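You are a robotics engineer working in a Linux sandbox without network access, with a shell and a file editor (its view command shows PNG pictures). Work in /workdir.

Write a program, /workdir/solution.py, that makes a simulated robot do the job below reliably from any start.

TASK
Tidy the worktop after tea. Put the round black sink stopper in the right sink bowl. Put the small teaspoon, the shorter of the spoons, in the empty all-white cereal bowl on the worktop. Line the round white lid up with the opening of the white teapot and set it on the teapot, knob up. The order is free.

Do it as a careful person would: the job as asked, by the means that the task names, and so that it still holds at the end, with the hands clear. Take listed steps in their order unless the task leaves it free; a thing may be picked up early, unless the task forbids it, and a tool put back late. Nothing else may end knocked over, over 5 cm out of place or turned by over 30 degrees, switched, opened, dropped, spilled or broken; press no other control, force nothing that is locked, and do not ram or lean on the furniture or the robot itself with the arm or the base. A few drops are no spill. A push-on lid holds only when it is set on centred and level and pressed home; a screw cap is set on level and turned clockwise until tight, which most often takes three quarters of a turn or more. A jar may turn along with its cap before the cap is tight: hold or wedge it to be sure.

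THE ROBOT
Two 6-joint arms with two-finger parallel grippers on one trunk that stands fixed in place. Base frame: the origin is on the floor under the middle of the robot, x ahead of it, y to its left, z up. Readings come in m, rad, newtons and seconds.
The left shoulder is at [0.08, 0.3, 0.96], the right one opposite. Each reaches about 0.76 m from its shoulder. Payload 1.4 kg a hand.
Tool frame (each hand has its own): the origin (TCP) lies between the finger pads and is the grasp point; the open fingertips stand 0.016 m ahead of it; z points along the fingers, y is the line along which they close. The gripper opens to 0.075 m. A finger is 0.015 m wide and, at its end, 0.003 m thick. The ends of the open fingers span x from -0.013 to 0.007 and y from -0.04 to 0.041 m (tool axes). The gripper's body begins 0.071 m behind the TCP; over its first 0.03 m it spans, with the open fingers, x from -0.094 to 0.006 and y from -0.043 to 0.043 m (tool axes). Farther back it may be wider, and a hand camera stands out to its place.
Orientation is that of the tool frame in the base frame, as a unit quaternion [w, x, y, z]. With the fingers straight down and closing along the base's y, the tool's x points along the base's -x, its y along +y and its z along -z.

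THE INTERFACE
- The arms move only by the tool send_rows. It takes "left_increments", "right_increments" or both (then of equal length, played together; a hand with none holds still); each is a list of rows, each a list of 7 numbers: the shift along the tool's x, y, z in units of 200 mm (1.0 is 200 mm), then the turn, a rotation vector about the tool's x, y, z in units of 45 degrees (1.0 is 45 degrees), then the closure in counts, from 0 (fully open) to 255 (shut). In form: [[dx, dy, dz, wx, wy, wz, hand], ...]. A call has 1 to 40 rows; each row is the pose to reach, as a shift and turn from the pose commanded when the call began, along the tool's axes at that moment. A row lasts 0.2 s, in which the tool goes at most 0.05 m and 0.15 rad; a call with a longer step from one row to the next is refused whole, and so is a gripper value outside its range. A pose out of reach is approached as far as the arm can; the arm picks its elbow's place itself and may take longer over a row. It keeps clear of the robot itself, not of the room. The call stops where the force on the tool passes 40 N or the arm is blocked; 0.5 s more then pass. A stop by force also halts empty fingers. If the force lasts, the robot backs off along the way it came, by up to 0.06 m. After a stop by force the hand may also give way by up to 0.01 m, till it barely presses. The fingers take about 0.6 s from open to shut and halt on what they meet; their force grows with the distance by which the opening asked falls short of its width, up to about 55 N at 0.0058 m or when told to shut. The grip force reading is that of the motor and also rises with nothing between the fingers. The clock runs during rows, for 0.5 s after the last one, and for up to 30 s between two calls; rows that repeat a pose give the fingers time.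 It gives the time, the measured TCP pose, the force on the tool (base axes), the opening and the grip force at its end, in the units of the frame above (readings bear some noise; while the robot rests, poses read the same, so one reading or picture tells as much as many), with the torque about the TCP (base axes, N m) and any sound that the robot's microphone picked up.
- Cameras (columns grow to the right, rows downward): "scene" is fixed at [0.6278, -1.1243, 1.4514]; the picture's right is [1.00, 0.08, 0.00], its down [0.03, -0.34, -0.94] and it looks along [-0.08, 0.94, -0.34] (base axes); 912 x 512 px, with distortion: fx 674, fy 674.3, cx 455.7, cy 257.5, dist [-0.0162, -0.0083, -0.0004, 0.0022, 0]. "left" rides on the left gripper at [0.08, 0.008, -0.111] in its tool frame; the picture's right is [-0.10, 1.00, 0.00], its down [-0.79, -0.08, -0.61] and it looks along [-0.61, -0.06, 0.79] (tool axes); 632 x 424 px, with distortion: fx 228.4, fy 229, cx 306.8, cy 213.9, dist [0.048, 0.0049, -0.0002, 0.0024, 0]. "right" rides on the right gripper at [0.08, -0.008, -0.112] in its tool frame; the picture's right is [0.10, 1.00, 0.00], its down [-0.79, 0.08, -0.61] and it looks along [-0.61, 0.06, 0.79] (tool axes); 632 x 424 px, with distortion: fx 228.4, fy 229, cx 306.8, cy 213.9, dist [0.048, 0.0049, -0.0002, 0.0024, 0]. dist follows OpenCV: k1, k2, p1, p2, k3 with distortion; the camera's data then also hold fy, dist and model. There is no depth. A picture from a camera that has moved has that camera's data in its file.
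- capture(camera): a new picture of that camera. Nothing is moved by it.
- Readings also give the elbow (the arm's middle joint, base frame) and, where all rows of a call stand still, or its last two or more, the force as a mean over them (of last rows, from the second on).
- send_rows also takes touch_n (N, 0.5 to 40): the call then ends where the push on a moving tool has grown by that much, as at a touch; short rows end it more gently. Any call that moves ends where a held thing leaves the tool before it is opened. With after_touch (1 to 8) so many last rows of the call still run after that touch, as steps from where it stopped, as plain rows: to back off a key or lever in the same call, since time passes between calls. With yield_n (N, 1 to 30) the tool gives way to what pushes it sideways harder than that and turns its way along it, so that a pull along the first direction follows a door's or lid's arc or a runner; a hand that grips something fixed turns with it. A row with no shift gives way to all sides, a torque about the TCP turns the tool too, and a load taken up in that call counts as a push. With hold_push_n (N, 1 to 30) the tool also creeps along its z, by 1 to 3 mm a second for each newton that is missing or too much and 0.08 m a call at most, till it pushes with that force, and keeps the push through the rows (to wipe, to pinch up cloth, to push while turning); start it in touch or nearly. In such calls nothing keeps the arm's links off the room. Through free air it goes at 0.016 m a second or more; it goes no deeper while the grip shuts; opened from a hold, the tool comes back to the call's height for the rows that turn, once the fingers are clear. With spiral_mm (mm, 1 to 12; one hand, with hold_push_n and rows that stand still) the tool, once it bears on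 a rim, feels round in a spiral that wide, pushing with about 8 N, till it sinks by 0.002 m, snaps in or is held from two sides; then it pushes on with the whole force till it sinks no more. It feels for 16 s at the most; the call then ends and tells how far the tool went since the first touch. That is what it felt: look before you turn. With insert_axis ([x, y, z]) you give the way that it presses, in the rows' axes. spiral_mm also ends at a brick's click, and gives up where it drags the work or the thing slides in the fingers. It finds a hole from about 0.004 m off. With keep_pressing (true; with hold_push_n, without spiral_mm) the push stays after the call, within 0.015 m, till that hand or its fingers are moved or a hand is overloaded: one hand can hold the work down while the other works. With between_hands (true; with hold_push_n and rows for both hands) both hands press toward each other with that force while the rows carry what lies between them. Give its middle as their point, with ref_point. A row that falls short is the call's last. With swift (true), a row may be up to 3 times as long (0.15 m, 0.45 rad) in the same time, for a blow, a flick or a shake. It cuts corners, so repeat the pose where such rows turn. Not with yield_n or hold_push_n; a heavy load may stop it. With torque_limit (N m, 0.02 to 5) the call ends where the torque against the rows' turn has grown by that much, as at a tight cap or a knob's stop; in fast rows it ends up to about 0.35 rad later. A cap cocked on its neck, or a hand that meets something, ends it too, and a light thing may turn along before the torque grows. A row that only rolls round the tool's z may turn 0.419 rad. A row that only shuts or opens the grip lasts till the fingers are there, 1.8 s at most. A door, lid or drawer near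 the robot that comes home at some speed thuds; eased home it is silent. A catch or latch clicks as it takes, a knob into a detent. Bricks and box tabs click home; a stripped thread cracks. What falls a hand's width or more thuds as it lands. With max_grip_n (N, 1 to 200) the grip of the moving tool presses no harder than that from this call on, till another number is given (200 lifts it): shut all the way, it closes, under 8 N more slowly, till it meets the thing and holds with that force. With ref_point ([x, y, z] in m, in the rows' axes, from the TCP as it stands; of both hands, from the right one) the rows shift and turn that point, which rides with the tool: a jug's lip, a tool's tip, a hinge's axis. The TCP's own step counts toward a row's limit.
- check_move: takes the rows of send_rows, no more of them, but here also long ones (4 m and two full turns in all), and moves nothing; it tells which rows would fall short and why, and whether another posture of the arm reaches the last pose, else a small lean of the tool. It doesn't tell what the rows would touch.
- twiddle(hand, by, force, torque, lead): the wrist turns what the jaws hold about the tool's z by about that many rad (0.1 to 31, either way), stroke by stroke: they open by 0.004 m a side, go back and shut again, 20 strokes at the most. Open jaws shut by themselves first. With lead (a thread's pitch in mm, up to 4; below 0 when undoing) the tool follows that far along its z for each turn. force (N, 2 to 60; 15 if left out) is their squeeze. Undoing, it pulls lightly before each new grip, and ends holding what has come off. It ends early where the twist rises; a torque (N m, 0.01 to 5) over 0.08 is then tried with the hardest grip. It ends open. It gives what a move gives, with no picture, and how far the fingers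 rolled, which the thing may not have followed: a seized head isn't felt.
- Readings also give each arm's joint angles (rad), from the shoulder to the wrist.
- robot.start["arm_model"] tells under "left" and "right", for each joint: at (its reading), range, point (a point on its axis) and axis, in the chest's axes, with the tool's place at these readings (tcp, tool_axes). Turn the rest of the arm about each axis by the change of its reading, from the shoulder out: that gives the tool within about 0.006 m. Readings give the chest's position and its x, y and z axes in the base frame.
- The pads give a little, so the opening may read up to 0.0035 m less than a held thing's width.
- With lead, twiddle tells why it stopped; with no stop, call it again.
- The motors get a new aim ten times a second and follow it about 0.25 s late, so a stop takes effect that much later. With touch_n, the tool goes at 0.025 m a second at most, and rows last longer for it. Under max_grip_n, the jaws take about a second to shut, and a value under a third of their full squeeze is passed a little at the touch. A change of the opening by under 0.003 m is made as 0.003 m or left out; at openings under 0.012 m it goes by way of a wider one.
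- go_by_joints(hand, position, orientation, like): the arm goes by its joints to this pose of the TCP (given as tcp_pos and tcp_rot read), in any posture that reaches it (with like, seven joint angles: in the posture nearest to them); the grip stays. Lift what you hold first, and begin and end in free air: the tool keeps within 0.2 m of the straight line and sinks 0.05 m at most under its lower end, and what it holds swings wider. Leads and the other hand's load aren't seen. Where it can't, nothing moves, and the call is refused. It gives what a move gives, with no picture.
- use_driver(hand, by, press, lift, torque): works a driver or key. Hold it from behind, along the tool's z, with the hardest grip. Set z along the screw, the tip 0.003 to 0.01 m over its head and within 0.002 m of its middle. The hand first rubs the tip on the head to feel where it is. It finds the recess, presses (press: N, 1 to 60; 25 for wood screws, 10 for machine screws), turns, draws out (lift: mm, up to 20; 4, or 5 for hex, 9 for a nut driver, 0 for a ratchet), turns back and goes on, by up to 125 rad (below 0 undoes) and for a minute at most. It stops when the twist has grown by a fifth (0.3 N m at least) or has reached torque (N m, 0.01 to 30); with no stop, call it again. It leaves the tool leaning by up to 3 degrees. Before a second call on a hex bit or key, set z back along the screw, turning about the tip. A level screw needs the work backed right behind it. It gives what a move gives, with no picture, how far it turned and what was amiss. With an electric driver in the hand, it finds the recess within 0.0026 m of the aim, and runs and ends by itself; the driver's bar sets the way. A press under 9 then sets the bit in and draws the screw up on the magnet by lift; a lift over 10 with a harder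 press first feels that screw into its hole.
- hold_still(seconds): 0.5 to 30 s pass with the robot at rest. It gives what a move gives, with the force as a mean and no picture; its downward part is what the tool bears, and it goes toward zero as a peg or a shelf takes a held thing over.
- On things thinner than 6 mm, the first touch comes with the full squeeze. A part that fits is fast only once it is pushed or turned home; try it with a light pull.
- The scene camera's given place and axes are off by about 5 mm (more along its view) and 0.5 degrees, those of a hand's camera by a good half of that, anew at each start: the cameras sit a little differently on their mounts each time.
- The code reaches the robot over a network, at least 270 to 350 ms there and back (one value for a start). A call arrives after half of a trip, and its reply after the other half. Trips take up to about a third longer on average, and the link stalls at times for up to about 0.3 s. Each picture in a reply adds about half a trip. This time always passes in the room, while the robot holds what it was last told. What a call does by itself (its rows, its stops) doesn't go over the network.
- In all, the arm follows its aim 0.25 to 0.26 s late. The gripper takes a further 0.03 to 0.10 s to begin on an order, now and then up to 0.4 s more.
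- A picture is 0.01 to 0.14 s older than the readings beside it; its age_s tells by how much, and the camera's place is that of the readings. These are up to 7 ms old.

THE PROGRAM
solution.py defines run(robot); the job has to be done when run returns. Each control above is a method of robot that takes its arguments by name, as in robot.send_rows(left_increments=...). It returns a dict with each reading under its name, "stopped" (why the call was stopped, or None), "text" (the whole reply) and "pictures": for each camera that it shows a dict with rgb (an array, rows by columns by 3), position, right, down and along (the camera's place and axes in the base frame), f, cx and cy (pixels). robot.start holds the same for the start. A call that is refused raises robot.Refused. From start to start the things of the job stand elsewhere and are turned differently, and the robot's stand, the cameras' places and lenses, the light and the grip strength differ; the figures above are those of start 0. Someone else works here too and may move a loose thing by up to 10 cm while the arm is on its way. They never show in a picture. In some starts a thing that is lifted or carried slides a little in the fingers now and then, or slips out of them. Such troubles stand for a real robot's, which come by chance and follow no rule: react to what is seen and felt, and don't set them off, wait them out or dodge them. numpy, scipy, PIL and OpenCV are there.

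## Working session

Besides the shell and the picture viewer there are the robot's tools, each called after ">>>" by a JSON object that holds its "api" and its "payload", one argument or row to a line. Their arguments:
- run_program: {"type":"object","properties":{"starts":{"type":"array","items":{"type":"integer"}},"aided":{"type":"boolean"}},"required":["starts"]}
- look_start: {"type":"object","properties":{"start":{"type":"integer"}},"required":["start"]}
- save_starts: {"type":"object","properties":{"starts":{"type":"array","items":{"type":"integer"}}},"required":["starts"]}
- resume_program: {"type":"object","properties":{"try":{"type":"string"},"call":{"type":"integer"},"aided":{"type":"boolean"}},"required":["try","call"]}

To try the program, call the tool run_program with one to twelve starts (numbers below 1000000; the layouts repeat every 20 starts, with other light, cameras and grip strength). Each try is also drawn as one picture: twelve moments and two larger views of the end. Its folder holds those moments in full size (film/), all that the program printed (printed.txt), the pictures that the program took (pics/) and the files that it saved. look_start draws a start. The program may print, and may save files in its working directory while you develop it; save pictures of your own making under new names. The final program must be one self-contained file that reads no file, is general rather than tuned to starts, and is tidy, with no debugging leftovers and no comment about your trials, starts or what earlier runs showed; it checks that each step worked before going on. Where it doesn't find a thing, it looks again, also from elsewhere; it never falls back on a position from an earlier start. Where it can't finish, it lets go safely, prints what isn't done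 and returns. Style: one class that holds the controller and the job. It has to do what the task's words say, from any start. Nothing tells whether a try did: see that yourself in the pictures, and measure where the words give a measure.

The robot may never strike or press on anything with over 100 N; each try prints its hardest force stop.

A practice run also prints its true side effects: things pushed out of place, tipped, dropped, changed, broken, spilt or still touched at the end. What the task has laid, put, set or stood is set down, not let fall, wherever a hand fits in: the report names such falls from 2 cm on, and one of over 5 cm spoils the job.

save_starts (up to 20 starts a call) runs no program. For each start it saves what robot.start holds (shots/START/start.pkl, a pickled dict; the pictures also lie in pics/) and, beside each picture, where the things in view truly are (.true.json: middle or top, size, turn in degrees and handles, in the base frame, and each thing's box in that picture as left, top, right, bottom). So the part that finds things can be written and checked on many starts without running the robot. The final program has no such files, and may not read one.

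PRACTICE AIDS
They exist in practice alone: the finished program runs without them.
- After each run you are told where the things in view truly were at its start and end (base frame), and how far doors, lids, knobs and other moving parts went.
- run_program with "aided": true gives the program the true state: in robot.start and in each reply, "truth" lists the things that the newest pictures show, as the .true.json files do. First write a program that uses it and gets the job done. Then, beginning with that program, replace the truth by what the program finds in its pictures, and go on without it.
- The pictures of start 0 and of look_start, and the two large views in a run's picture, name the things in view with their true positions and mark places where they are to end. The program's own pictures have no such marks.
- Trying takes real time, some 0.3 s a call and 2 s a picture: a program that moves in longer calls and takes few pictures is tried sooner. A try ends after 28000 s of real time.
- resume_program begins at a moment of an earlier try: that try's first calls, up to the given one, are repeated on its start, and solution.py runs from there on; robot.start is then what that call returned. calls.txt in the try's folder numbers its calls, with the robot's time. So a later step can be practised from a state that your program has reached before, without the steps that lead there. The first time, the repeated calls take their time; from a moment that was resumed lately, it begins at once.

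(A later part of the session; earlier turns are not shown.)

```bash
cd /workdir; for s in 8 11 13 14; do echo == $s; grep -v "survey" runs/019_start$s/trace.txt | cut -c1-150; done
```

```text
== 8
[30] look #8 r lid e[-2,1,1] q0.94 d0.21
[41] lower 8 [-0.4,-0.1,0.2] push [ 0 -1 -4] F [0 0 2]
[42] grip 0.019
[46] lid in hand #9 [-1.2,-0.4,0.6] pitch-8 roll-1
      rim q0.80 [1.4,-1.6,3.0] tilt0.7
[48] lid in hand #10 [0.3,0.1,-0.1] pitch-8 roll-1
[55] lower 6 [-0.2,-0.0,1.8] push [-2 -1  7] F [-1  0 -1]
   [60] TRUTH teapot lid [0.694, -0.009, 1.062] -> [0.702, -0.011, 1.04] 22.0 7
      seam q0.59 [-1.4,0.7,2.9] tilt5.0
      seam MISSED
      rim MISSED
[62] FAIL Trouble: the lid sits askew on the teapot.
[74] lower 10 [0.2,0.1,-0.8] push [ 1  0 -8] F [-2  0  1]
[75] grip 0.019
[86] lower 6 [0.6,0.9,14.8] push [ -5  -3 -10] F [ 2  0 -2]
   [92] TRUTH teapot lid [0.702, -0.011, 1.04] -> [0.432, -0.015, 0.93] 28.0 0
[92] look #13 r lid e[-2,0,1] q0.94 d0.19
[103] lower 8 [0.8,0.1,0.3] push [-2 -2 -4] F [0 0 4]
[104] grip 0.0186
[109] lid in hand #14 [3.4,-1.2,1.2] pitch-10 roll0
      rim q0.80 [0.1,-0.5,-0.1] tilt0.6
[111] lid in hand #15 [-0.1,0.1,-0.6] pitch-10 roll0
[116] lower 5 [0.4,0.1,12.2] push [-2 -2 13] F [ 0  0 -2]
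   [121] TRUTH teapot lid [0.694, -0.01, 1.062] -> [0.7, -0.01, 1.039] 9.0 0
      seam q0.81 [-0.7,1.4,1.3] tilt1.3
[124] end 271.6 cpu 22 pics 17
== 11
[30] look #8 r lid e[-8,0,2] q0.94 d0.21
[42] lower 10 [-0.4,-0.1,-1.3] push [-1 -1 -3] F [-1  1  3]
[43] grip 0.0189
[48] lid in hand #9 [-0.7,-0.2,-0.2] pitch-8 roll0
      rim q0.78 [0.9,-2.8,1.1] tilt0.4
[50] lid in hand #10 [-0.2,-0.0,-0.2] pitch-8 roll0
[56] lower 5 [-0.7,0.2,0.9] push [-3 -2  6] F [ 4  2 -1]
   [61] TRUTH teapot lid [0.698, -0.068, 1.064] -> [0.7, -0.064, 1.04] -79.0 14
      seam q0.43 [4.3,1.8,9.7] tilt3.9
      seam MISSED
      rim MISSED
[63] FAIL Trouble: the lid sits askew on the teapot.
[78] lower 13 [0.5,-0.1,4.0] push [ 1  0 -1] F [ 0 -1  1]
[79] grip 0.0195
[89] lower 6 [1.0,1.2,13.4] push [ -4  -2 -16] F [-2 -2  3]
   [90] STOP tidy/tidy/bring_lid/bring_lid/bring_lid_nearer/put/let_go/grip/grip/play None [('right hand out of reach, approached as far as the arm ca
   [96] TRUTH teapot lid [0.7, -0.064, 1.04] -> [0.432, -0.07, 0.93] -75.0 0
[96] look #13 r lid e[-8,-1,2] q0.94 d0.19
[107] lower 9 [-0.1,0.0,-1.7] push [ 0 -1 -3] F [0 1 1]
[108] grip 0.0189
[112] lid in hand #14 [-0.9,-0.0,-1.0] pitch-8 roll0
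      rim q0.79 [0.2,-0.1,0.1] tilt0.3
[114] lid in hand #15 [0.3,0.1,0.2] pitch-8 roll0
[121] lower 7 [0.2,0.2,9.2] push [  2  -4 -14] F [-4 -1  0]
   [126] TRUTH teapot lid [0.698, -0.067, 1.066] -> [0.699, -0.062, 1.039] -64.0 0
      seam q0.88 [-0.6,-0.9,1.0] tilt1.8
[128] end 274.5 cpu 19 pics 17
== 13
[31] look #8 r lid e[7,4,3] q0.93 d0.21
[43] lower 10 [0.4,-0.4,0.2] push [ 0  0 -5] F [-1  0  1]
[44] grip 0.0184
[48] lid in hand #9 [-1.4,-0.1,1.1] pitch-9 roll-1
      rim q0.79 [2.0,-3.4,3.1] tilt0.5
[50] lid in hand #10 [0.3,-0.6,-0.7] pitch-9 roll-1
[54] lower 3 [-0.4,-0.4,-0.2] push [ 1  2 -5] F [-4 -2  0]
   [59] TRUTH teapot lid [0.694, -0.011, 1.067] -> [0.697, -0.011, 1.04] 75.0 10
      seam q0.70 [9.0,14.4,-3.4] tilt10.1
      seam MISSED
      rim MISSED
[61] FAIL Trouble: the lid sits askew on the teapot.
[75] lower 12 [0.2,0.7,0.7] push [  1   0 -13] F [0 1 2]
[76] grip 0.0184
[87] lower 6 [0.7,0.4,15.9] push [ -4  -1 -16] F [0 0 2]
   [93] TRUTH teapot lid [0.697, -0.011, 1.04] -> [0.428, -0.018, 0.93] 83.0 0
[93] look #13 r lid e[7,4,1] q0.92 d0.19
[105] lower 9 [0.2,0.1,-0.1] push [-1 -2 -4] F [2 0 2]
[106] grip 0.0184
[110] lid in hand #14 [-1.4,-0.6,0.4] pitch-9 roll-0
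      rim q0.80 [0.8,-0.3,0.0] tilt0.6
[112] lid in hand #15 [0.2,0.1,-0.3] pitch-9 roll-0
[119] lower 7 [-0.0,0.0,11.3] push [-2  0  8] F [ 0 -1 -1]
   [124] TRUTH teapot lid [0.695, -0.01, 1.067] -> [0.702, -0.013, 1.039] 67.0 0
      seam q0.88 [1.9,-0.4,0.6] tilt0.7
[127] end 285.1 cpu 20 pics 17
== 14
[30] look #8 r lid e[4,1,2] q0.94 d0.22
[42] lower 9 [1.1,-0.3,0.2] push [-1  0 -3] F [0 0 3]
[43] grip 0.0187
[48] lid in hand #9 [0.2,-0.0,-0.7] pitch-8 roll-0
      rim q0.79 [1.0,-3.5,1.1] tilt0.6
[50] lid in hand #10 [-0.1,0.1,0.0] pitch-8 roll-0
[54] lower 3 [0.9,0.0,0.4] push [-1  1 12] F [5 3 1]
   [59] TRUTH teapot lid [0.668, 0.013, 1.066] -> [0.674, 0.016, 1.04] -177.0 7
      seam q0.73 [-1.1,3.7,-1.7] tilt0.1
[62] end 149.7 cpu 17 pics 12
```

```bash
cd /workdir; ls; ls dev; ls runs; wc -l dev/p*.py; cat dev/p5_job.py
```

```text
dev
pics
runs
shots
solution.py
start0
__pycache__
base.py
build.py
cache_009_start1.pkl
cache_010_start0.pkl
cache_010_start12.pkl
cache_010_start16.pkl
cache_010_start17.pkl
cache_010_start19.pkl
cache_010_start3.pkl
cache_010_start6.pkl
cache_010_start9.pkl
cal.pkl
cal.py
cal2.py
cal_009_start1.pkl
cal_010_start0.pkl
cal_010_start12.pkl
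cal_010_start16.pkl
cal_010_start17.pkl
cal_010_start19.pkl
cal_010_start3.pkl
cal_010_start6.pkl
cal_010_start9.pkl
cl.py
core.py
ctl.py
data.py
devtail.py
ed.py
fing.py
fing2.py
jm.py
k2.py
kin.py
list.py
m.png
mont.py
o1.txt
o2.txt
old_p5.py
p1_geometry.py
p2_vision.py
p3_marks.py
p4_room.py
p5_job.py
p5_old.py
patch_cock.py
plot.py
prof.pkl
prof.py
prof2.pkl
prof2.py
reach.py
sheet.py
sheet0.png
sheet1.png
sheet2.png
sheet3.png
sheet4.png
showlog.py
side.py
sink.py
steps.py
survey_search.py
t1.py
t10.py
t11.py
t12.py
t13.py
t14.py
t15.py
t16.py
t17.py
t18.py
t19.py
t2.py
t20.py
t21.py
t22.py
t23.py
t24.pkl
t24.py
t25.py
t26.py
t27.py
t28.pkl
t28.py
t29.py
t3.py
t30.py
t31.py
t32.py
t4.py
t5.py
t6.py
t7.py
t8.py
t9.py
vw.py
x1.py
zoom.py
002_start0
003_start0
003_start7
004_start0
005_start0
006_start0
007_start0
008_start0
009_start1
010_start0
010_start12
010_start16
010_start17
010_start19
010_start3
010_start6
010_start9
011_start3
012_start0
012_start3
013_start3
014_start1
015_start0
015_start1
015_start12
015_start6
016_start13
016_start17
016_start19
016_start6
017_start2
017_start4
017_start5
017_start7
018_start10
018_start11
018_start8
018_start9
019_start11
019_start13
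019_start14
019_start8
   136 dev/p1_geometry.py
   257 dev/p2_vision.py
    81 dev/p3_marks.py
   120 dev/p4_room.py
   681 dev/p5_job.py
   588 dev/p5_old.py
    11 dev/patch_cock.py
    12 dev/plot.py
    81 dev/prof.py
    56 dev/prof2.py
  2023 total
from p4_room import *

HOVER = 0.045
# How far each joint at least trails its command while it turns.
FRICTION = np.array([0, .01, .006, .006, 0, 0])
# For each thing, the sine of the angle from above at which it is best looked at, and the least quality of a true fit from there.
STEEPNESS = {"stopper": 0.85, "spoon": 0.8, "lid": 0.65, "bowl": 0.82, "teapot": 0.3}
QUALITY = {"stopper": 0.5, "spoon": 0.38, "lid": 0.6, "bowl": 0.6, "teapot": 0.5}


def around(place, span, step):
    steps = np.arange(-span, span + 1e-6, step)
    return place + grid(steps, steps, [0])


def pinpoint(name, view, mask, place, rot=UPRIGHT, turn=0.01):
    """The fit of fine edges within about a centimetre of a place, or None."""
    steps = np.arange(-0.012, 0.0121, 0.002)
    return detect(name, view, mask, place + grid(steps, steps, steps[2:-2]), 0.0015, rot, turn)


def plain(view, places):
    """Which places a camera sees steeply enough, and from near enough, to tell where a thing stands."""
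    ray = view.pos - places
    return (np.linalg.norm(ray, axis=-1) < 0.38) & (unit(ray)[..., 2] > 0.4)


def perched(thing):
    """Whether a thing lies on the teapot rather than on the worktop."""
    return thing.place[2] > TOP + LID_SEAT / 2


def agreed(fits):
    """The strongest group of sightings that lie close together."""
    places = np.array([true_place(fit) for fit in fits]).reshape(-1, 3)
    near = np.linalg.norm(places[:, None] - places, axis=-1) < 0.07
    votes = near @ np.array([fit.worth for fit in fits]) ** 3
    return [fit for fit, close in zip(fits, near[votes.argmax()]) if close] if fits else []


def first_sightings(view):
    """What an uncalibrated picture seems to show."""
    fits, bodies, heights = [], [], TOP + np.array([-.025, 0, .025])
    for name in ("teapot", "bowl", "lid", "stopper", "sink"):
        x, y = ((.55, .8), (.1, .42)) if name == "sink" else ((.3, .84), (-.46, .45))
        fit = detect(name, view, open_part(view, bodies), grid(np.arange(*x, .01), np.arange(*y, .01), heights), .008, turn=.05)
        if fit and (name != "teapot" or fit.quality > 0.5):
            fit.key = name
            fits.append(fit)
            bodies += [solid(name, fit.place)] if name in PROFILES else []
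    return fits


class Tidier:
    """The controller of the two arms, and the job."""

    def __init__(self, robot):
        self.robot, self.reading = robot, dict(robot.start)
        self.random = np.random.default_rng(0)
        self.sink, self.lid_berth = None, None
        self.things, self.released = {}, {}
        self.arms = [Record(name=name, base=np.array([.06, y, .96]), offsets=np.zeros(6), mount=np.zeros(6),
                            opening=OPEN, load=None, parked=False) for name, y in (("right", -.3), ("left", .3))]
        for arm in self.arms:
            arm.aim = self.joints(arm)

    # Moving

    def read_pose(self, arm):
        w, x, y, z = self.reading[f"{arm.name}_tcp_rot"]
        return np.array(self.reading[f"{arm.name}_tcp_pos"]), Rotation.from_quat([x, y, z, w]).as_matrix()

    def joints(self, arm):
        return solve_joints(arm, *self.read_pose(arm)) + arm.offsets

    def pose(self, arm):
        return tool_pose(arm, self.joints(arm))

    def width(self, arm):
        return self.reading[f"{arm.name}_gripper_width"]

    def play(self, arm, path):
        """Send the arm through joint angles, one set to a row."""
        arm.parked = False
        for part in np.array_split(path - arm.offsets, (len(path) + 19) // 20):
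            (pos, rot), (places, rots) = tool_pose(arm, arm.aim), tool_pose(arm, part)
            rows = np.c_[(places - pos) @ rot / 0.2, Rotation.from_matrix(rot.T @ rots).as_rotvec() / (np.pi / 4),
                         np.full(len(part), 255 * (1 - arm.opening / OPEN))]
            reply = self.robot.send_rows(**{f"{arm.name}_increments": rows.tolist()})
            self.reading.update(reply)
            arm.aim = part[-1]
            if reply["stopped"] or any("out of reach" in key for key in reply):
                self.anchor(arm)
                if reply["stopped"] or abs(arm.aim + arm.offsets - path[-1]).max() > 0.08:
                    raise RuntimeError(reply["stopped"] or "a pose is out of reach")
                return

    def anchor(self, arm):
        """After a move that ended early, make the commanded pose known again by commanding it outright."""
        pose = {"position": self.reading[f"{arm.name}_tcp_pos"], "orientation": self.reading[f"{arm.name}_tcp_rot"]}
        arm.aim = self.joints(arm) - arm.offsets
        self.reading.update(self.robot.go_by_joints(hand=arm.name, like=self.reading[f"{arm.name}_joint angles"], **pose))

    def follow(self, arm, stations, pace=1.0):
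        """Go through joint angles by straight stretches, at an even pace."""
        stations = np.vstack([arm.aim + arm.offsets, stations])
        dense = np.vstack([np.linspace(first, last, 30) for first, last in zip(stations, stations[1:])])
        pos, rot = tool_pose(arm, dense)
        steps = np.max([np.linalg.norm(np.diff(pos, axis=0), axis=1) / 0.03, np.linalg.norm(np.diff(rot, axis=0), axis=(1, 2)) / 0.16,
                        abs(np.diff(dense, axis=0)).max(1) / 0.1], 0)
        effort = np.r_[0, np.cumsum(steps + 1e-9)]
        marks = np.r_[np.linspace(0, effort[-1], int(effort[-1] / pace) + 2)[1:], effort[-1], effort[-1]]
        self.play(arm, np.transpose([np.interp(marks, effort, column) for column in dense.T]))

    def rise(self, arm, height, pace=0.4):
        """Go straight up or down, as far as the arm reaches."""
        pos, rot = self.pose(arm)
        stations = solve_joints(arm, pos + np.linspace(0, height, 12)[:, None] * UP, rot)
        self.follow(arm, stations[:1 + np.cumprod(slack(arm, stations[1:]) > -0.05).sum()], pace)

    def nudge(self, arm, goal):
        """One slow small step that makes up for how far the joints trail their command."""
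        now, aim = self.joints(arm), arm.aim + arm.offsets
        lag, way = np.clip(aim - now, -0.05, 0.05), np.sign(goal - now) * (abs(goal - now) > 0.004)
        lag += way * np.maximum(FRICTION - way * lag, 0)
        self.play(arm, aim + np.outer([.15, .5, .85, 1, 1], goal + lag - aim))

    def lower(self, arm, pos, rot):
        """Creep straight down to a pose, stopping early on what is in the way. Gives the height that is left."""
        left, stalls = self.pose(arm)[0][2] - pos[2], 0
        for _ in range(40):
            if left < 0.001 or stalls == 3:
                break
            step = min(left, 0.0025 + left / 12)
            goal = solve_joints(arm, pos + (left - step) * UP, rot)
            if slack(arm, goal) < -0.07:
                break
            self.nudge(arm, goal)
            before, left = left, self.pose(arm)[0][2] - pos[2]
            stalls = stalls + 1 if before - left < 0.25 * step else 0
        return left

    def grip(self, arm, opening):
        arm.opening = opening
        self.play(arm, np.tile(arm.aim + arm.offsets, (2, 1)))

    # Planning

    def clearance(self, arm, joints, handled=None):
        """The gap between the arm and everything else. With a thing to be handled, the fingertips may come close."""
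        centres, radii = hull(arm, joints, GRIPS[handled].opening) if handled else hull(arm, joints, arm.opening, arm.load)
        other = self.arms[arm is self.arms[0]]
        other_centres, other_radii = hull(other, self.joints(other), other.opening)
        obstacles = [np.c_[other_centres, 0 * other_radii, other_radii + 0.025][::4]]
        obstacles += [rings(name, thing.place, thing.rot) for name, thing in {**self.things, **self.released}.items() if name != handled]
        room = room_distance(centres, self.sink)
        if handled:
            room += np.maximum(0.034 - np.linalg.norm(centres - tool_pose(arm, joints)[0][..., None, :], axis=-1), 0)
        elif arm.load:
            room[..., -1] = np.minimum(room[..., -1], centres[..., -1, 0] - self.sink[0] - FRONT_EDGE + 0.03)
        room[..., 14:] = np.minimum(room, box_distance(centres, [-1, -1, 0], [.13, 1, 1.02]))[..., 14:]
        return (np.minimum(room, ring_distance(centres, np.vstack(obstacles))) - radii).min(-1)

    def ease(self, arm, name, pos, rot, heights):
        """How freely the arm stands at each tool pose and straight above it, and how near it is; -inf where it can't.

        With the load already in hand, tighter poses will do than while the grasp is being chosen."""
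        joints, leeway = solve_joints(arm, pos + np.array(heights)[:, None, None] * UP, rot), 0.25 if arm.load else 0
        free = np.minimum((slack(arm, joints).min(0) - 0.02) / 0.15, 1)
        good = free > -leeway
        free[good] = np.minimum(free[good], (self.clearance(arm, joints[:, good], name).min(0) - 0.004) / 0.016)
        detour = np.linalg.norm(joints[-1] - self.joints(arm), axis=1)
        return np.where(free > -leeway, 2 * np.sign(free) * np.sqrt(abs(free)) - 0.1 * detour, -np.inf)

    def choose_berth(self, arm, load, berths):
        """The best tool pose for setting down a load, and its merit."""
        rot = berths.rot @ load.rot.T
        pos = berths.place - rot @ load.place
        merit = self.ease(arm, load.name, pos, rot, berths.heights) - berths.cost
        best = merit.argmax()
        return Record(arm=arm, pos=pos[best], rot=rot[best], merit=merit[best], height=berths.heights[-1])

    def choose_grasp(self, name, thing, berths):
        """The best arm and tool pose for taking a thing so that it can be set down at one of the berths, or None."""
        ways, options, best = grasps(name, thing), [], None
        for arm in self.arms:
            merit = self.ease(arm, name, ways.pos, ways.rot, [0, HOVER / 2, HOVER]) - ways.cost
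            options += [Record(arm=arm, pos=pos, rot=rot, merit=own, height=HOVER)
                        for pos, rot, own in zip(ways.pos, ways.rot, merit) if own > -np.inf and -rot[2, 2] <= np.cos(berths.least_tilt)]
        for option in sorted(options, key=lambda option: -option.merit):
            if best and option.merit + 1.7 < best.merit:
                break
            option.merit += self.choose_berth(option.arm, held(name, thing, option.pos, option.rot), berths).merit
            if option.merit > (best.merit if best else -np.inf):
                best = option
        return best

    def route(self, arm, goal):
        """Stations of a way to the given joint angles that keeps clear of everything and, if it can, a load upright."""
        ends = np.array([arm.aim + arm.offsets, goal])
        tight = self.clearance(arm, ends) - 0.003
        for margin, sway in ((0.03, 0.1), (0.018, 0.3), (0.018, 3), (0.008, 3)):
            nodes = ends[0] + self.random.choice([0, 0, .3, .5, .7, 1, 1], (3000, 1)) * (ends[1] - ends[0])
            nodes += self.random.normal(size=nodes.shape) * self.random.uniform(0.05, 0.45, (len(nodes), 1))
            raised = ends[:, None] + grid([0], [-.1, -.2, -.3, -.45, -.6], [0], [0, .15, .3, .5], [0], [0])
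            nodes = np.vstack([ends, *raised, nodes])
            tilt = np.arccos(tool_pose(arm, nodes)[1][:, 2] @ arm.load.rot[:, 2] * 0.9999) if arm.load else np.zeros(len(nodes))
            nodes = nodes[(slack(arm, nodes) > 0) & (tilt < tilt[:2].max() + sway)][:600]
            nodes = np.vstack([ends, nodes[self.clearance(arm, nodes) > margin][:140]])
            lengths = np.linalg.norm((nodes[:, None] - nodes) * [2, 2, 1.5, 1, .7, .5], axis=-1) + 0.1
            cleared = set()
            for _ in range(400):
                before, way = dijkstra(lengths, indices=1, return_predecessors=True)[1], [0]
                while before[way[-1]] >= 0:
                    way.append(before[way[-1]])
                if len(way) == 1:
                    break
                for i, j in set(zip(way, way[1:])) - cleared:
                    path = np.linspace(nodes[i], nodes[j], int(lengths[i, j] / 0.04) + 2)
                    needed = np.minimum(margin, (tight + 0.05 * np.linalg.norm(path[:, None] - ends, axis=-1)).min(1))
                    if (self.clearance(arm, path) < needed).any():
                        lengths[i, j] = lengths[j, i] = np.inf
                        break
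                    cleared.add((i, j))
                else:
                    return nodes[way[1:]]
        raise RuntimeError("there is no clear way for the arm")

    def travel(self, arm, goal):
        """Take the arm to the given joint angles, with the other arm out of the way."""
        other = self.arms[arm is self.arms[0]]
        if slack(arm, goal) < -0.05:
            raise RuntimeError("a pose is out of reach")
        if not other.parked:
            self.park(other)
        for station in self.route(arm, goal):
            self.follow(arm, station, 0.7 if arm.load else 1)

    def park(self, arm):
        for station in self.route(arm, mirrored(arm, PARKED) + arm.offsets):
            self.follow(arm, station)
        arm.parked = True

    # Looking

    def picture(self, arm):
        reply = self.robot.capture(camera=arm.name)
        self.reading.update(reply)
        arm.view = make_view(arm, reply["pictures"][arm.name], self.read_pose(arm), self.width(arm))
< truncated lines 413-539 >
...sight(view, name, thing.place), pixels).mean() > 0.9):
                continue
            found = self.spot(name, view, around(thing.place, 0.02, 0.005), 0.005)
            if not found or found.quality < 0.75:
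                places = self.worktop(name)
                places = places[plain(view, places) & (np.linalg.norm(places - thing.place, axis=1) < 0.14)]
                rival = self.spot(name, view, places, 0.007) if len(places) else None
                found = rival if rival and (not found or rival.quality > found.quality + 0.03) else found
            if found and (name == wanted or (np.linalg.norm(found.place - thing.place) > 0.02 and found.quality > QUALITY[name] + 0.15)):
                if name == "teapot" and unit(view.pos - found.place)[2] < 0.8:
                    found.rot = thing.rot
                self.things[name] = found
                seen = seen or name == wanted
        return seen

    def known(self, name):
        """A thing's pose, after looking round for it if need be."""
        for _ in range(2):
            if name not in self.things:
                self.locate(name, self.look_round(self.random.uniform(-0.1, 0.1)))
        if name not in self.things:
            raise RuntimeError(f"the {name} was not found")
        return self.things[name]

    def find(self, name, arm=None, near=None):
        """Look at a thing from close by until it shows where it is expected. After two misses, look round for it."""
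        misses = 0
        for _ in range(7):
            thing = self.known(name)
            looker = arm or self.arms[int(thing.place[1] > 0)]
            start = mirrored(looker, self.random.choice(SURVEY)) if near is None or misses else near
            self.travel(looker, self.viewpoint(looker, name, thing, start))
            if not self.look(looker, name):
                misses += 1
                if misses % 2 == 0:
                    del self.things[name]
            elif np.linalg.norm(self.things[name].place - thing.place) < 0.02:
                return
        raise RuntimeError(f"the {name} does not show clearly")

    def unmoved(self, arm, name):
        """Take another look at a thing. Tells whether it keeps its pose, as far as the picture shows."""
        before = self.things[name]
        self.look(arm, name)
        agreement = self.things[name].rot[:, 0] @ before.rot[:, 0]
        return np.linalg.norm(self.things[name].place - before.place) < 0.012 and (agreement if name == "spoon" else abs(agreement)) > 0.96

    # Handling

    def holding(self, arm, name):
        low, high = GRIPS[name].widths
        return low < self.width(arm) < high

    def carried(self, arm):
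        """The pose of the load in the room."""
        pos, rot = self.pose(arm)
        return Record(place=pos + rot @ arm.load.place, rot=rot @ arm.load.rot)

    def hover(self, stop):
        """Take an arm to just above a grasp or a berth."""
        self.travel(stop.arm, solve_joints(stop.arm, stop.pos + stop.height * UP, stop.rot))

    def reach_for(self, name, berths):
        """Bring a hand over a thing, going by fresh pictures. Gives the grasp."""
        for _ in range(5):
            planned = self.choose_grasp(name, self.known(name), berths)
            if not planned:
                self.find(name)
            elif not perched(self.things[name]):
                self.find(name, planned.arm, solve_joints(planned.arm, planned.pos + 0.06 * UP, planned.rot))
            thing = self.things[name]
            grasp = self.choose_grasp(name, thing, berths)
            if not grasp:
                raise RuntimeError(f"the {name} is out of reach")
            if planned and grasp.arm is planned.arm:
                self.grip(grasp.arm, GRIPS[name].opening)
                self.hover(grasp)
                if name == "lid" or self.unmoved(grasp.arm, name):
                    grasp.pos = grasp.pos + self.things[name].place - thing.place
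                    return grasp
                self.grip(grasp.arm, OPEN)
        raise RuntimeError(f"the {name} does not keep its place")

    def take(self, name, berths):
        """Pick a thing up so that it can be set down at one of the berths. Gives the arm that holds it."""
        grasp = self.reach_for(name, berths)
        arm = grasp.arm
        if self.lower(arm, grasp.pos, grasp.rot) > 0.008:
            raise RuntimeError(f"the fingers met something above the {name}")
        self.grip(arm, 0)
        if not self.holding(arm, name):
            self.released[name] = self.things.pop(name)
            self.grip(arm, GRIPS[name].opening)
            raise RuntimeError(f"the fingers missed the {name}")
        arm.load = held(name, self.things.pop(name), *self.pose(arm))
        arm.load.origin = grasp
        self.rise(arm, HOVER, 0.25)
        if not self.holding(arm, name):
            raise RuntimeError(f"the {name} slipped out of the fingers")
        return arm

    def berth(self, arm, berths):
        berth = self.choose_berth(arm, arm.load, berths)
        if berth.merit == -np.inf:
            raise RuntimeError(f"the place for the {arm.load.name} is out of reach")
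        return berth

    def aim_at(self, arm, name, berths_of):
        """With the load in hand, look at the thing that is to take it. Gives the berth."""
        berth = self.berth(arm, berths_of(self.known(name).place))
        self.find(name, arm, solve_joints(arm, berth.pos + (berth.height + 0.03) * UP, berth.rot))
        return self.berth(arm, berths_of(self.things[name].place))

    def let_go(self, arm, height):
        """Open the fingers, note where the load was left, and draw the hand straight up."""
        name = arm.load.name
        self.released[name], arm.load = self.carried(arm), None
        self.grip(arm, GRIPS[name].opening)
        self.rise(arm, height)
        self.grip(arm, OPEN)

    def put(self, berth, beyond):
        """Lower the load until it is borne, going at most so far beyond its berth, and let go of it."""
        self.hover(berth)
        self.lower(berth.arm, berth.pos - beyond * UP, berth.rot)
        self.let_go(berth.arm, berth.height)

    def take_back(self, name):
        """Count a thing that has left the fingers as lying on the worktop again."""
        self.things[name] = flat(self.released.pop(name))

    def recover(self):
        """After a mishap: note where a load was lost, draw the hand up, and put back what it still holds."""
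        for arm in self.arms:
            if arm.load and not self.holding(arm, arm.load.name):
                self.released[arm.load.name], arm.load = self.carried(arm), None
                self.grip(arm, 0.02)
            if arm.opening < OPEN:
                if self.pose(arm)[0][2] < TOP + 0.2:
                    self.rise(arm, HOVER)
                if arm.load:
                    self.put(arm.load.origin, 0.006)
                self.grip(arm, OPEN)

    def confirm(self, arm, name, thing, shows):
        """Whether some picture of a thing passes a test, looking from other places if the first one doesn't."""
        for start in (self.joints(arm), *mirrored(arm, SURVEY[::2])):
            self.travel(arm, self.viewpoint(arm, name, thing, start))
            if shows(self.picture(arm)):
                return True
        return False

    # The job

    def bring_stopper(self):
        berths = sink_berths(self.sink)
        self.put(self.berth(self.take("stopper", berths), berths), 0.03)

    def check_stopper(self):
        x, y, z = self.released["stopper"].place
        stopper = Record(place=np.array([x, y, min(z, SINK_FLOOR + 0.025)]), rot=UPRIGHT)
        if room_distance(np.array([x, y, TOP]), self.sink) < 0.001 or not self.confirm(
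                self.arms[1], "stopper", stopper, lambda view: pinpoint("dish", view, open_part(view), stopper.place, turn=0.03)):
            self.take_back("stopper")
            raise RuntimeError("the stopper does not show in the sink")

    def bring_spoon(self):
        arm = self.take("spoon", bowl_berths(self.known("bowl").place))
        for _ in range(4):
            berth = self.aim_at(arm, "bowl", bowl_berths)
            self.hover(berth)
            if self.unmoved(arm, "bowl"):
                return self.put(berth, 0.004)
        raise RuntimeError("the bowl does not keep its place")

    def check_spoon(self):
        def shows(view):
            fit = self.spot("bowl", view, around(bowl.place, 0.02, 0.005), 0.005)
            return fit and filled(view, fit.place)

        bowl, arm = self.known("bowl"), self.arms[0]
        if np.linalg.norm((self.released["spoon"].place - bowl.place)[:2]) < 0.12:
            self.find("bowl", arm, self.joints(arm))
            bowl = self.things["bowl"]
            if filled(arm.view, bowl.place) or self.confirm(arm, "bowl", bowl, shows):
                return
        self.take_back("spoon")
        raise RuntimeError("the spoon does not show in the bowl")

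    def bring_lid_nearer(self, berths):
        """Set the lid down by the front edge, where the hand can take it as flat as the reach to the teapot needs."""
        places = self.worktop("lid", 0.08)
        places = places[abs(places[:, 0] - self.sink[0] - FRONT_EDGE - 0.055) < 0.004][::4]
        for place in sorted(places, key=lambda place: np.linalg.norm(place - self.things["lid"].place)):
            if self.choose_grasp("lid", Record(place=place, rot=UPRIGHT), berths):
                self.put(self.berth(self.take("lid", level_berths(place)), level_berths(place)), 0.008)
                return self.take_back("lid")
        raise RuntimeError("the teapot is out of reach")

    def measure_lid(self, arm, view):
        """Note how the lid sits in the fingers, going by its underside. Tells whether that shows."""
        lid = self.carried(arm)
        fit = pinpoint("underside", view, open_part(view), lid.place, lid.rot, 0.1)
        if fit and fit.quality > 0.5:
            arm.load.place, arm.load.rot = (fit.place - view.tcp) @ view.tool, view.tool.T @ fit.rot
            return True
        return False

    def see_opening(self, view):
        """The teapot's open rim in a picture, or None."""
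        rim = pinpoint("rim", view, self.sight(view, "teapot", view.pos), self.things["teapot"].place)
        return rim if rim and rim.quality > 0.5 else None

    def peep(self, berth, extra=0.0):
        """A picture from a little behind a berth on the teapot, with the camera just above the rim."""
        for back in (0.05, 0.07, 0.09):
            joints = solve_joints(berth.arm, berth.pos + (0.055 + extra) * UP - back * berth.rot[:, 2], berth.rot @ about(1, 0.15))
            if slack(berth.arm, joints) > 0:
                break
        self.travel(berth.arm, joints)
        return self.picture(berth.arm)

    def line_up(self, arm):
        """Measure the teapot's rim and the lid in one picture, and hold the lid over the opening. Gives the berth."""
        for extra in (0, 0.015, 0.03):
            berth = self.berth(arm, teapot_berths(self.things["teapot"].place))
            view = self.peep(berth, extra)
            self.measure_lid(arm, view)
            if rim := self.see_opening(view):
                break
            self.aim_at(arm, "teapot", teapot_berths)
        else:
            raise RuntimeError("the teapot's opening does not show")
        self.things["teapot"].place, berths = rim.place, teapot_berths(rim.place)
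        berths.cost = 10 * np.linalg.norm(berths.rot @ arm.load.rot.T - berth.rot, axis=(1, 2))
        self.lid_berth = berth = self.berth(arm, berths)
        self.hover(berth)
        if not self.measure_lid(arm, self.picture(arm)):
            raise RuntimeError("the lid has turned in the fingers")
        berth.pos = berths.place[0] - berth.rot @ arm.load.place
        return berth

    def bring_lid(self):
        berths = teapot_berths(self.known("teapot").place)
        if not perched(self.known("lid")) and not self.choose_grasp("lid", self.things["lid"], berths):
            self.find("lid")
        if perched(self.things["lid"]) or not self.choose_grasp("lid", self.things["lid"], berths):
            self.bring_lid_nearer(berths)
        arm = self.take("lid", berths)
        for allowance in (0.003, 0.004, 0.005, 0.005):
            berth = self.line_up(arm)
            stop = self.lower(arm, berth.pos - 0.01 * UP, berth.rot) - 0.01
            if -0.007 < stop < allowance:
                return self.let_go(arm, berth.height)
            self.rise(arm, berth.height - stop)
        raise RuntimeError("the lid does not go into the teapot's opening")

    def check_lid(self):
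        seat = self.known("teapot").place + LID_SEAT * UP
        if self.lid_berth and np.linalg.norm((self.released["lid"].place - seat)[:2]) < 0.06:
            for extra in (0, 0.015):
                view = self.peep(self.lid_berth, extra)
                seam = pinpoint("seam", view, open_part(view), seat, turn=0.1)
                if seam and seam.quality > 0.6 and abs(seam.place[2] - seat[2]) < 0.0035 and seam.rot[2, 2] > np.cos(0.06):
                    return
            if not self.see_opening(view):
                del self.released["lid"]
                self.things["lid"] = Record(place=seat + 0.002 * UP + 0.006 * self.lid_berth.rot[:, 2] * [1, 1, 0], rot=UPRIGHT)
                raise RuntimeError("the lid sits askew on the teapot")
        self.take_back("lid")
        raise RuntimeError("the lid is not on the teapot yet")

    def attempt(self, *steps):
        """Do steps in turn, and tell whether they worked."""
        try:
            for step in steps:
                step()
        except (RuntimeError, self.robot.Refused) as trouble:
            print(f"Trouble: {trouble}.")
            return False
        return True

    def tidy(self, name, bring, check):
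        """Bring a thing to its place and see that it is there, trying again after a mishap. Tells whether it is there."""
        for _ in range(6):
            if name not in self.released:
                self.attempt(self.recover, bring)
            if self.attempt(self.recover) and name in self.released and self.attempt(check):
                return True
        return False

    def run(self):
        jobs = {"the stopper is not in the sink": ("stopper", self.bring_stopper, self.check_stopper),
                "the teaspoon is not in the bowl": ("spoon", self.bring_spoon, self.check_spoon),
                "the lid is not on the teapot": ("lid", self.bring_lid, self.check_lid)}
        left = list(jobs)
        if self.attempt(self.survey):
            left = [fault for fault, job in jobs.items() if not self.tidy(*job)]
            self.attempt(self.recover)
            for arm in self.arms:
                self.attempt(lambda: self.park(arm))
        print(f"Not done: {'; '.join(left)}." if left else "Done.")


def run(robot):
    Tidier(robot).run()
```

```bash
cd /workdir/dev; sed -n 240,385p p5_job.py
```

```text
        for station in self.route(arm, mirrored(arm, PARKED) + arm.offsets):
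            self.follow(arm, station)
        arm.parked = True

    # Looking

    def picture(self, arm):
        reply = self.robot.capture(camera=arm.name)
        self.reading.update(reply)
        arm.view = make_view(arm, reply["pictures"][arm.name], self.read_pose(arm), self.width(arm))
        return arm.view

    def sight(self, view, name, place):
        """The mask of a picture in which a thing near a place may show: free of the gripper, its load and nearer things."""
        nearer = [solid(other, thing.place) for other, thing in self.things.items() if other != name and other in PROFILES
                  and (place is None or np.linalg.norm(thing.place - view.pos) < np.linalg.norm(place - view.pos))]
        load = view.arm.load
        if load:
            balls = balls_of(load.name, load.place, load.rot)
            nearer.append(view.tcp + (balls[:, None, :3] + balls[:, None, 3:] * np.r_[np.eye(3), -np.eye(3)]).reshape(-1, 3) @ view.tool.T)
        return open_part(view, nearer)

    def worktop(self, name, gap=0.025):
        """The places on the worktop where a thing could be, with a gap between its middle and the other things."""
        places = self.sink + grid(np.arange(FRONT_EDGE + .015, .17, .008), np.arange(-.74, .25, .008), [0])
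        places = places[abs(room_distance(places + 0.03 * UP, self.sink) - 0.03) < 0.001]
        others = [rings(other, thing.place, thing.rot) for other, thing in self.things.items() if other not in (name, "spoon")]
        return places[ring_distance(places + 0.03 * UP, np.vstack(others + [np.empty((0, 5))])) > gap]

    def look_round(self, swing):
        """Pictures of the worktop from both hands, with their lookouts swung a little to one side."""
        views = []
        for arm in self.arms:
            move = self.follow if self.sink is None else self.travel
            for joints in SURVEY + swing * np.array([1, 0, 0, 1, 1, 1]):
                move(arm, mirrored(arm, joints))
                views.append(self.picture(arm))
            move(arm, mirrored(arm, PARKED))
            arm.parked = True
        return views

    def locate(self, name, views):
        """Note a thing's pose where several pictures agree on it."""
        masks, places = [self.sight(view, name, None) for view in views], self.worktop(name)
        if name == "spoon":
            spoon = detect_spoon(views, masks, places)
            if spoon.quality > 0.25:
                self.things[name] = spoon
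            return
        fits = agreed([fit for view, mask in zip(views, masks) if (fit := detect(name, view, mask, places, 0.008))])
        if len(fits) > 1:
            x, y, _ = np.median([fit.place for fit in fits], 0)
            self.things[name] = Record(place=np.array([x, y, TOP]), rot=direction(name, fits))

    def survey(self):
        """Look round with both hands, find the sink and the things, and calibrate the arms on them."""
        for arm in self.arms:
            pos = self.pose(arm)[0]
            if pos[2] < 1:
                self.follow(arm, solve_joints(arm, np.array([pos[0] - 0.02, pos[1], 1]), attitude(0, 0.1)))
        views, sightings = [], []
        for swing in (0, 0.1, -0.1):
            views += self.look_round(swing)
            for arm in self.arms:
                find_mount(arm, [view for view in views if view.arm is arm])
            for view in views[-2 * len(SURVEY):]:
                place_camera(view)
                sightings += first_sightings(view)
            groups = {}
            for name in ("sink", "teapot", "bowl", "lid", "stopper"):
                group = agreed([fit for fit in sightings if fit.key == name and all(
                    np.linalg.norm((fit.place - others[0].place)[:2]) > (0.13 if key == "sink" else 0.06) for key, others in groups.items())])
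                if len(group) > 1:
                    groups[name] = sorted(group, key=lambda fit: -fit.worth)
            if len(groups) == 5:
                break
        if "sink" not in groups or len(groups) < 3:
            raise RuntimeError("the sink and the things on the worktop were not found")
        places = calibrate(self.arms, sum(groups.values(), []))
        for span, step in ((0.03, 0.006), (0.012, 0.004)):
            self.things = {name: Record(place=place, rot=UPRIGHT) for name, place in places.items() if name != "sink"}
            sightings = []
            for view in views:
                for name, place in places.items():
                    mask = self.sight(view, name, None if name == "sink" else place)
                    fit = detect("worktop" if name == "sink" else name, view, mask, around(place, span, step), step, turn=0.02)
                    if fit:
                        fit.key = name
                        sightings.append(fit)
            places.update(calibrate(self.arms, sightings))
        self.sink = places.pop("sink")
        for name, place in places.items():
            self.things[name] = Record(place=place, rot=direction(name, [fit for fit in sightings if fit.key == name]))
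        self.locate("spoon", views)

    def viewpoint(self, arm, name, thing, near):
        """Joint angles, not far from the given ones, at which the hand's camera has a thing in full sight from close by."""
        view, balls = Record(**{**vars(arm.view), "opening": self.width(arm)}), balls_of(name, thing.place, thing.rot)
        middle, mask = balls[:, :3].mean(0), self.sight(view, name, view.pos)
        outline = balls[:, :3] + (balls[:, 3:] + 0.012) * unit(balls[:, :3] - middle)
        best = np.array([near, mirrored(arm, PARKED)])
        for spread in (0.5, 0.3, 0.15, 0.08):
            joints = self.random.choice(best, 2500) + spread * self.random.normal(size=(2500, 6)) * [.5, .7, .7, 1, 1, 1]
            joints = np.vstack([best, joints])
            joints = joints[slack(arm, joints) > 0.03]
            pos, rot = tool_pose(arm, joints)
            seen = sample(mask, project(view, view.tcp + (outline - pos[:, None]) @ rot @ view.tool.T)).mean(1)
            ray = pos + rot @ view.seat - middle
            cost = (0.6 * np.linalg.norm(joints - near, axis=1) + 8 * (1 - seen) + 8 * np.maximum(STEEPNESS[name] - unit(ray)[:, 2], 0)
                    + 10 * np.maximum(np.linalg.norm(ray, axis=1) - 0.2, 0))
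            order = np.argsort(cost)[:800]
            cost = cost[order] + 500 * np.maximum(0.03 - self.clearance(arm, joints[order]), 0)
            best = joints[order[np.argsort(cost)[:25]]]
        if self.clearance(arm, best[0]) < 0.02:
            raise RuntimeError(f"there is no room to look at the {name}")
        return best[0]

    def spot(self, name, view, places, step):
        """A thing's pose among the given places, going by one picture; or None."""
        mask = self.sight(view, name, places.mean(0))
        if name == "spoon":
            spoon = detect_spoon([view], [mask], places)
            return spoon if spoon.quality > QUALITY[name] else None
        fit = detect(name, view, mask, places, step)
        if name == "stopper":
            dish = pinpoint("dish", view, mask, np.r_[fit.place[:2], TOP] if fit else places.mean(0))
            fit = dish if dish and dish.quality > 0.55 else fit
        if fit and fit.quality > QUALITY[name] and abs(fit.place[2] - TOP) < 0.015:
            ray = unit(fit.place - view.pos)
            return Record(place=fit.place + 0.5 * ray * ray[2] * (TOP - fit.place[2]), rot=direction(name, [fit]), quality=fit.quality)

    def look(self, arm, wanted):
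        """Take a picture, place the wanted thing anew and note any other that has moved. Tells whether the wanted one shows."""
        view, seen = self.picture(arm), False
        for name, thing in list(self.things.items()):
            pixels = project(view, balls_of(name, thing.place, thing.rot)[:, :3])
            if name != wanted and not (plain(view, thing.place) and sample(self.sight(view, name, thing.place), pixels).mean() > 0.9):
                continue
            found = self.spot(name, view, around(thing.place, 0.02, 0.005), 0.005)
            if not found or found.quality < 0.75:
                places = self.worktop(name)
                places = places[plain(view, places) & (np.linalg.norm(places - thing.place, axis=1) < 0.14)]
                rival = self.spot(name, view, places, 0.007) if len(places) else None
                found = rival if rival and (not found or rival.quality > found.quality + 0.03) else found
            if found and (name == wanted or (np.linalg.norm(found.place - thing.place) > 0.02 and found.quality > QUALITY[name] + 0.15)):
                if name == "teapot" and unit(view.pos - found.place)[2] < 0.8:
```

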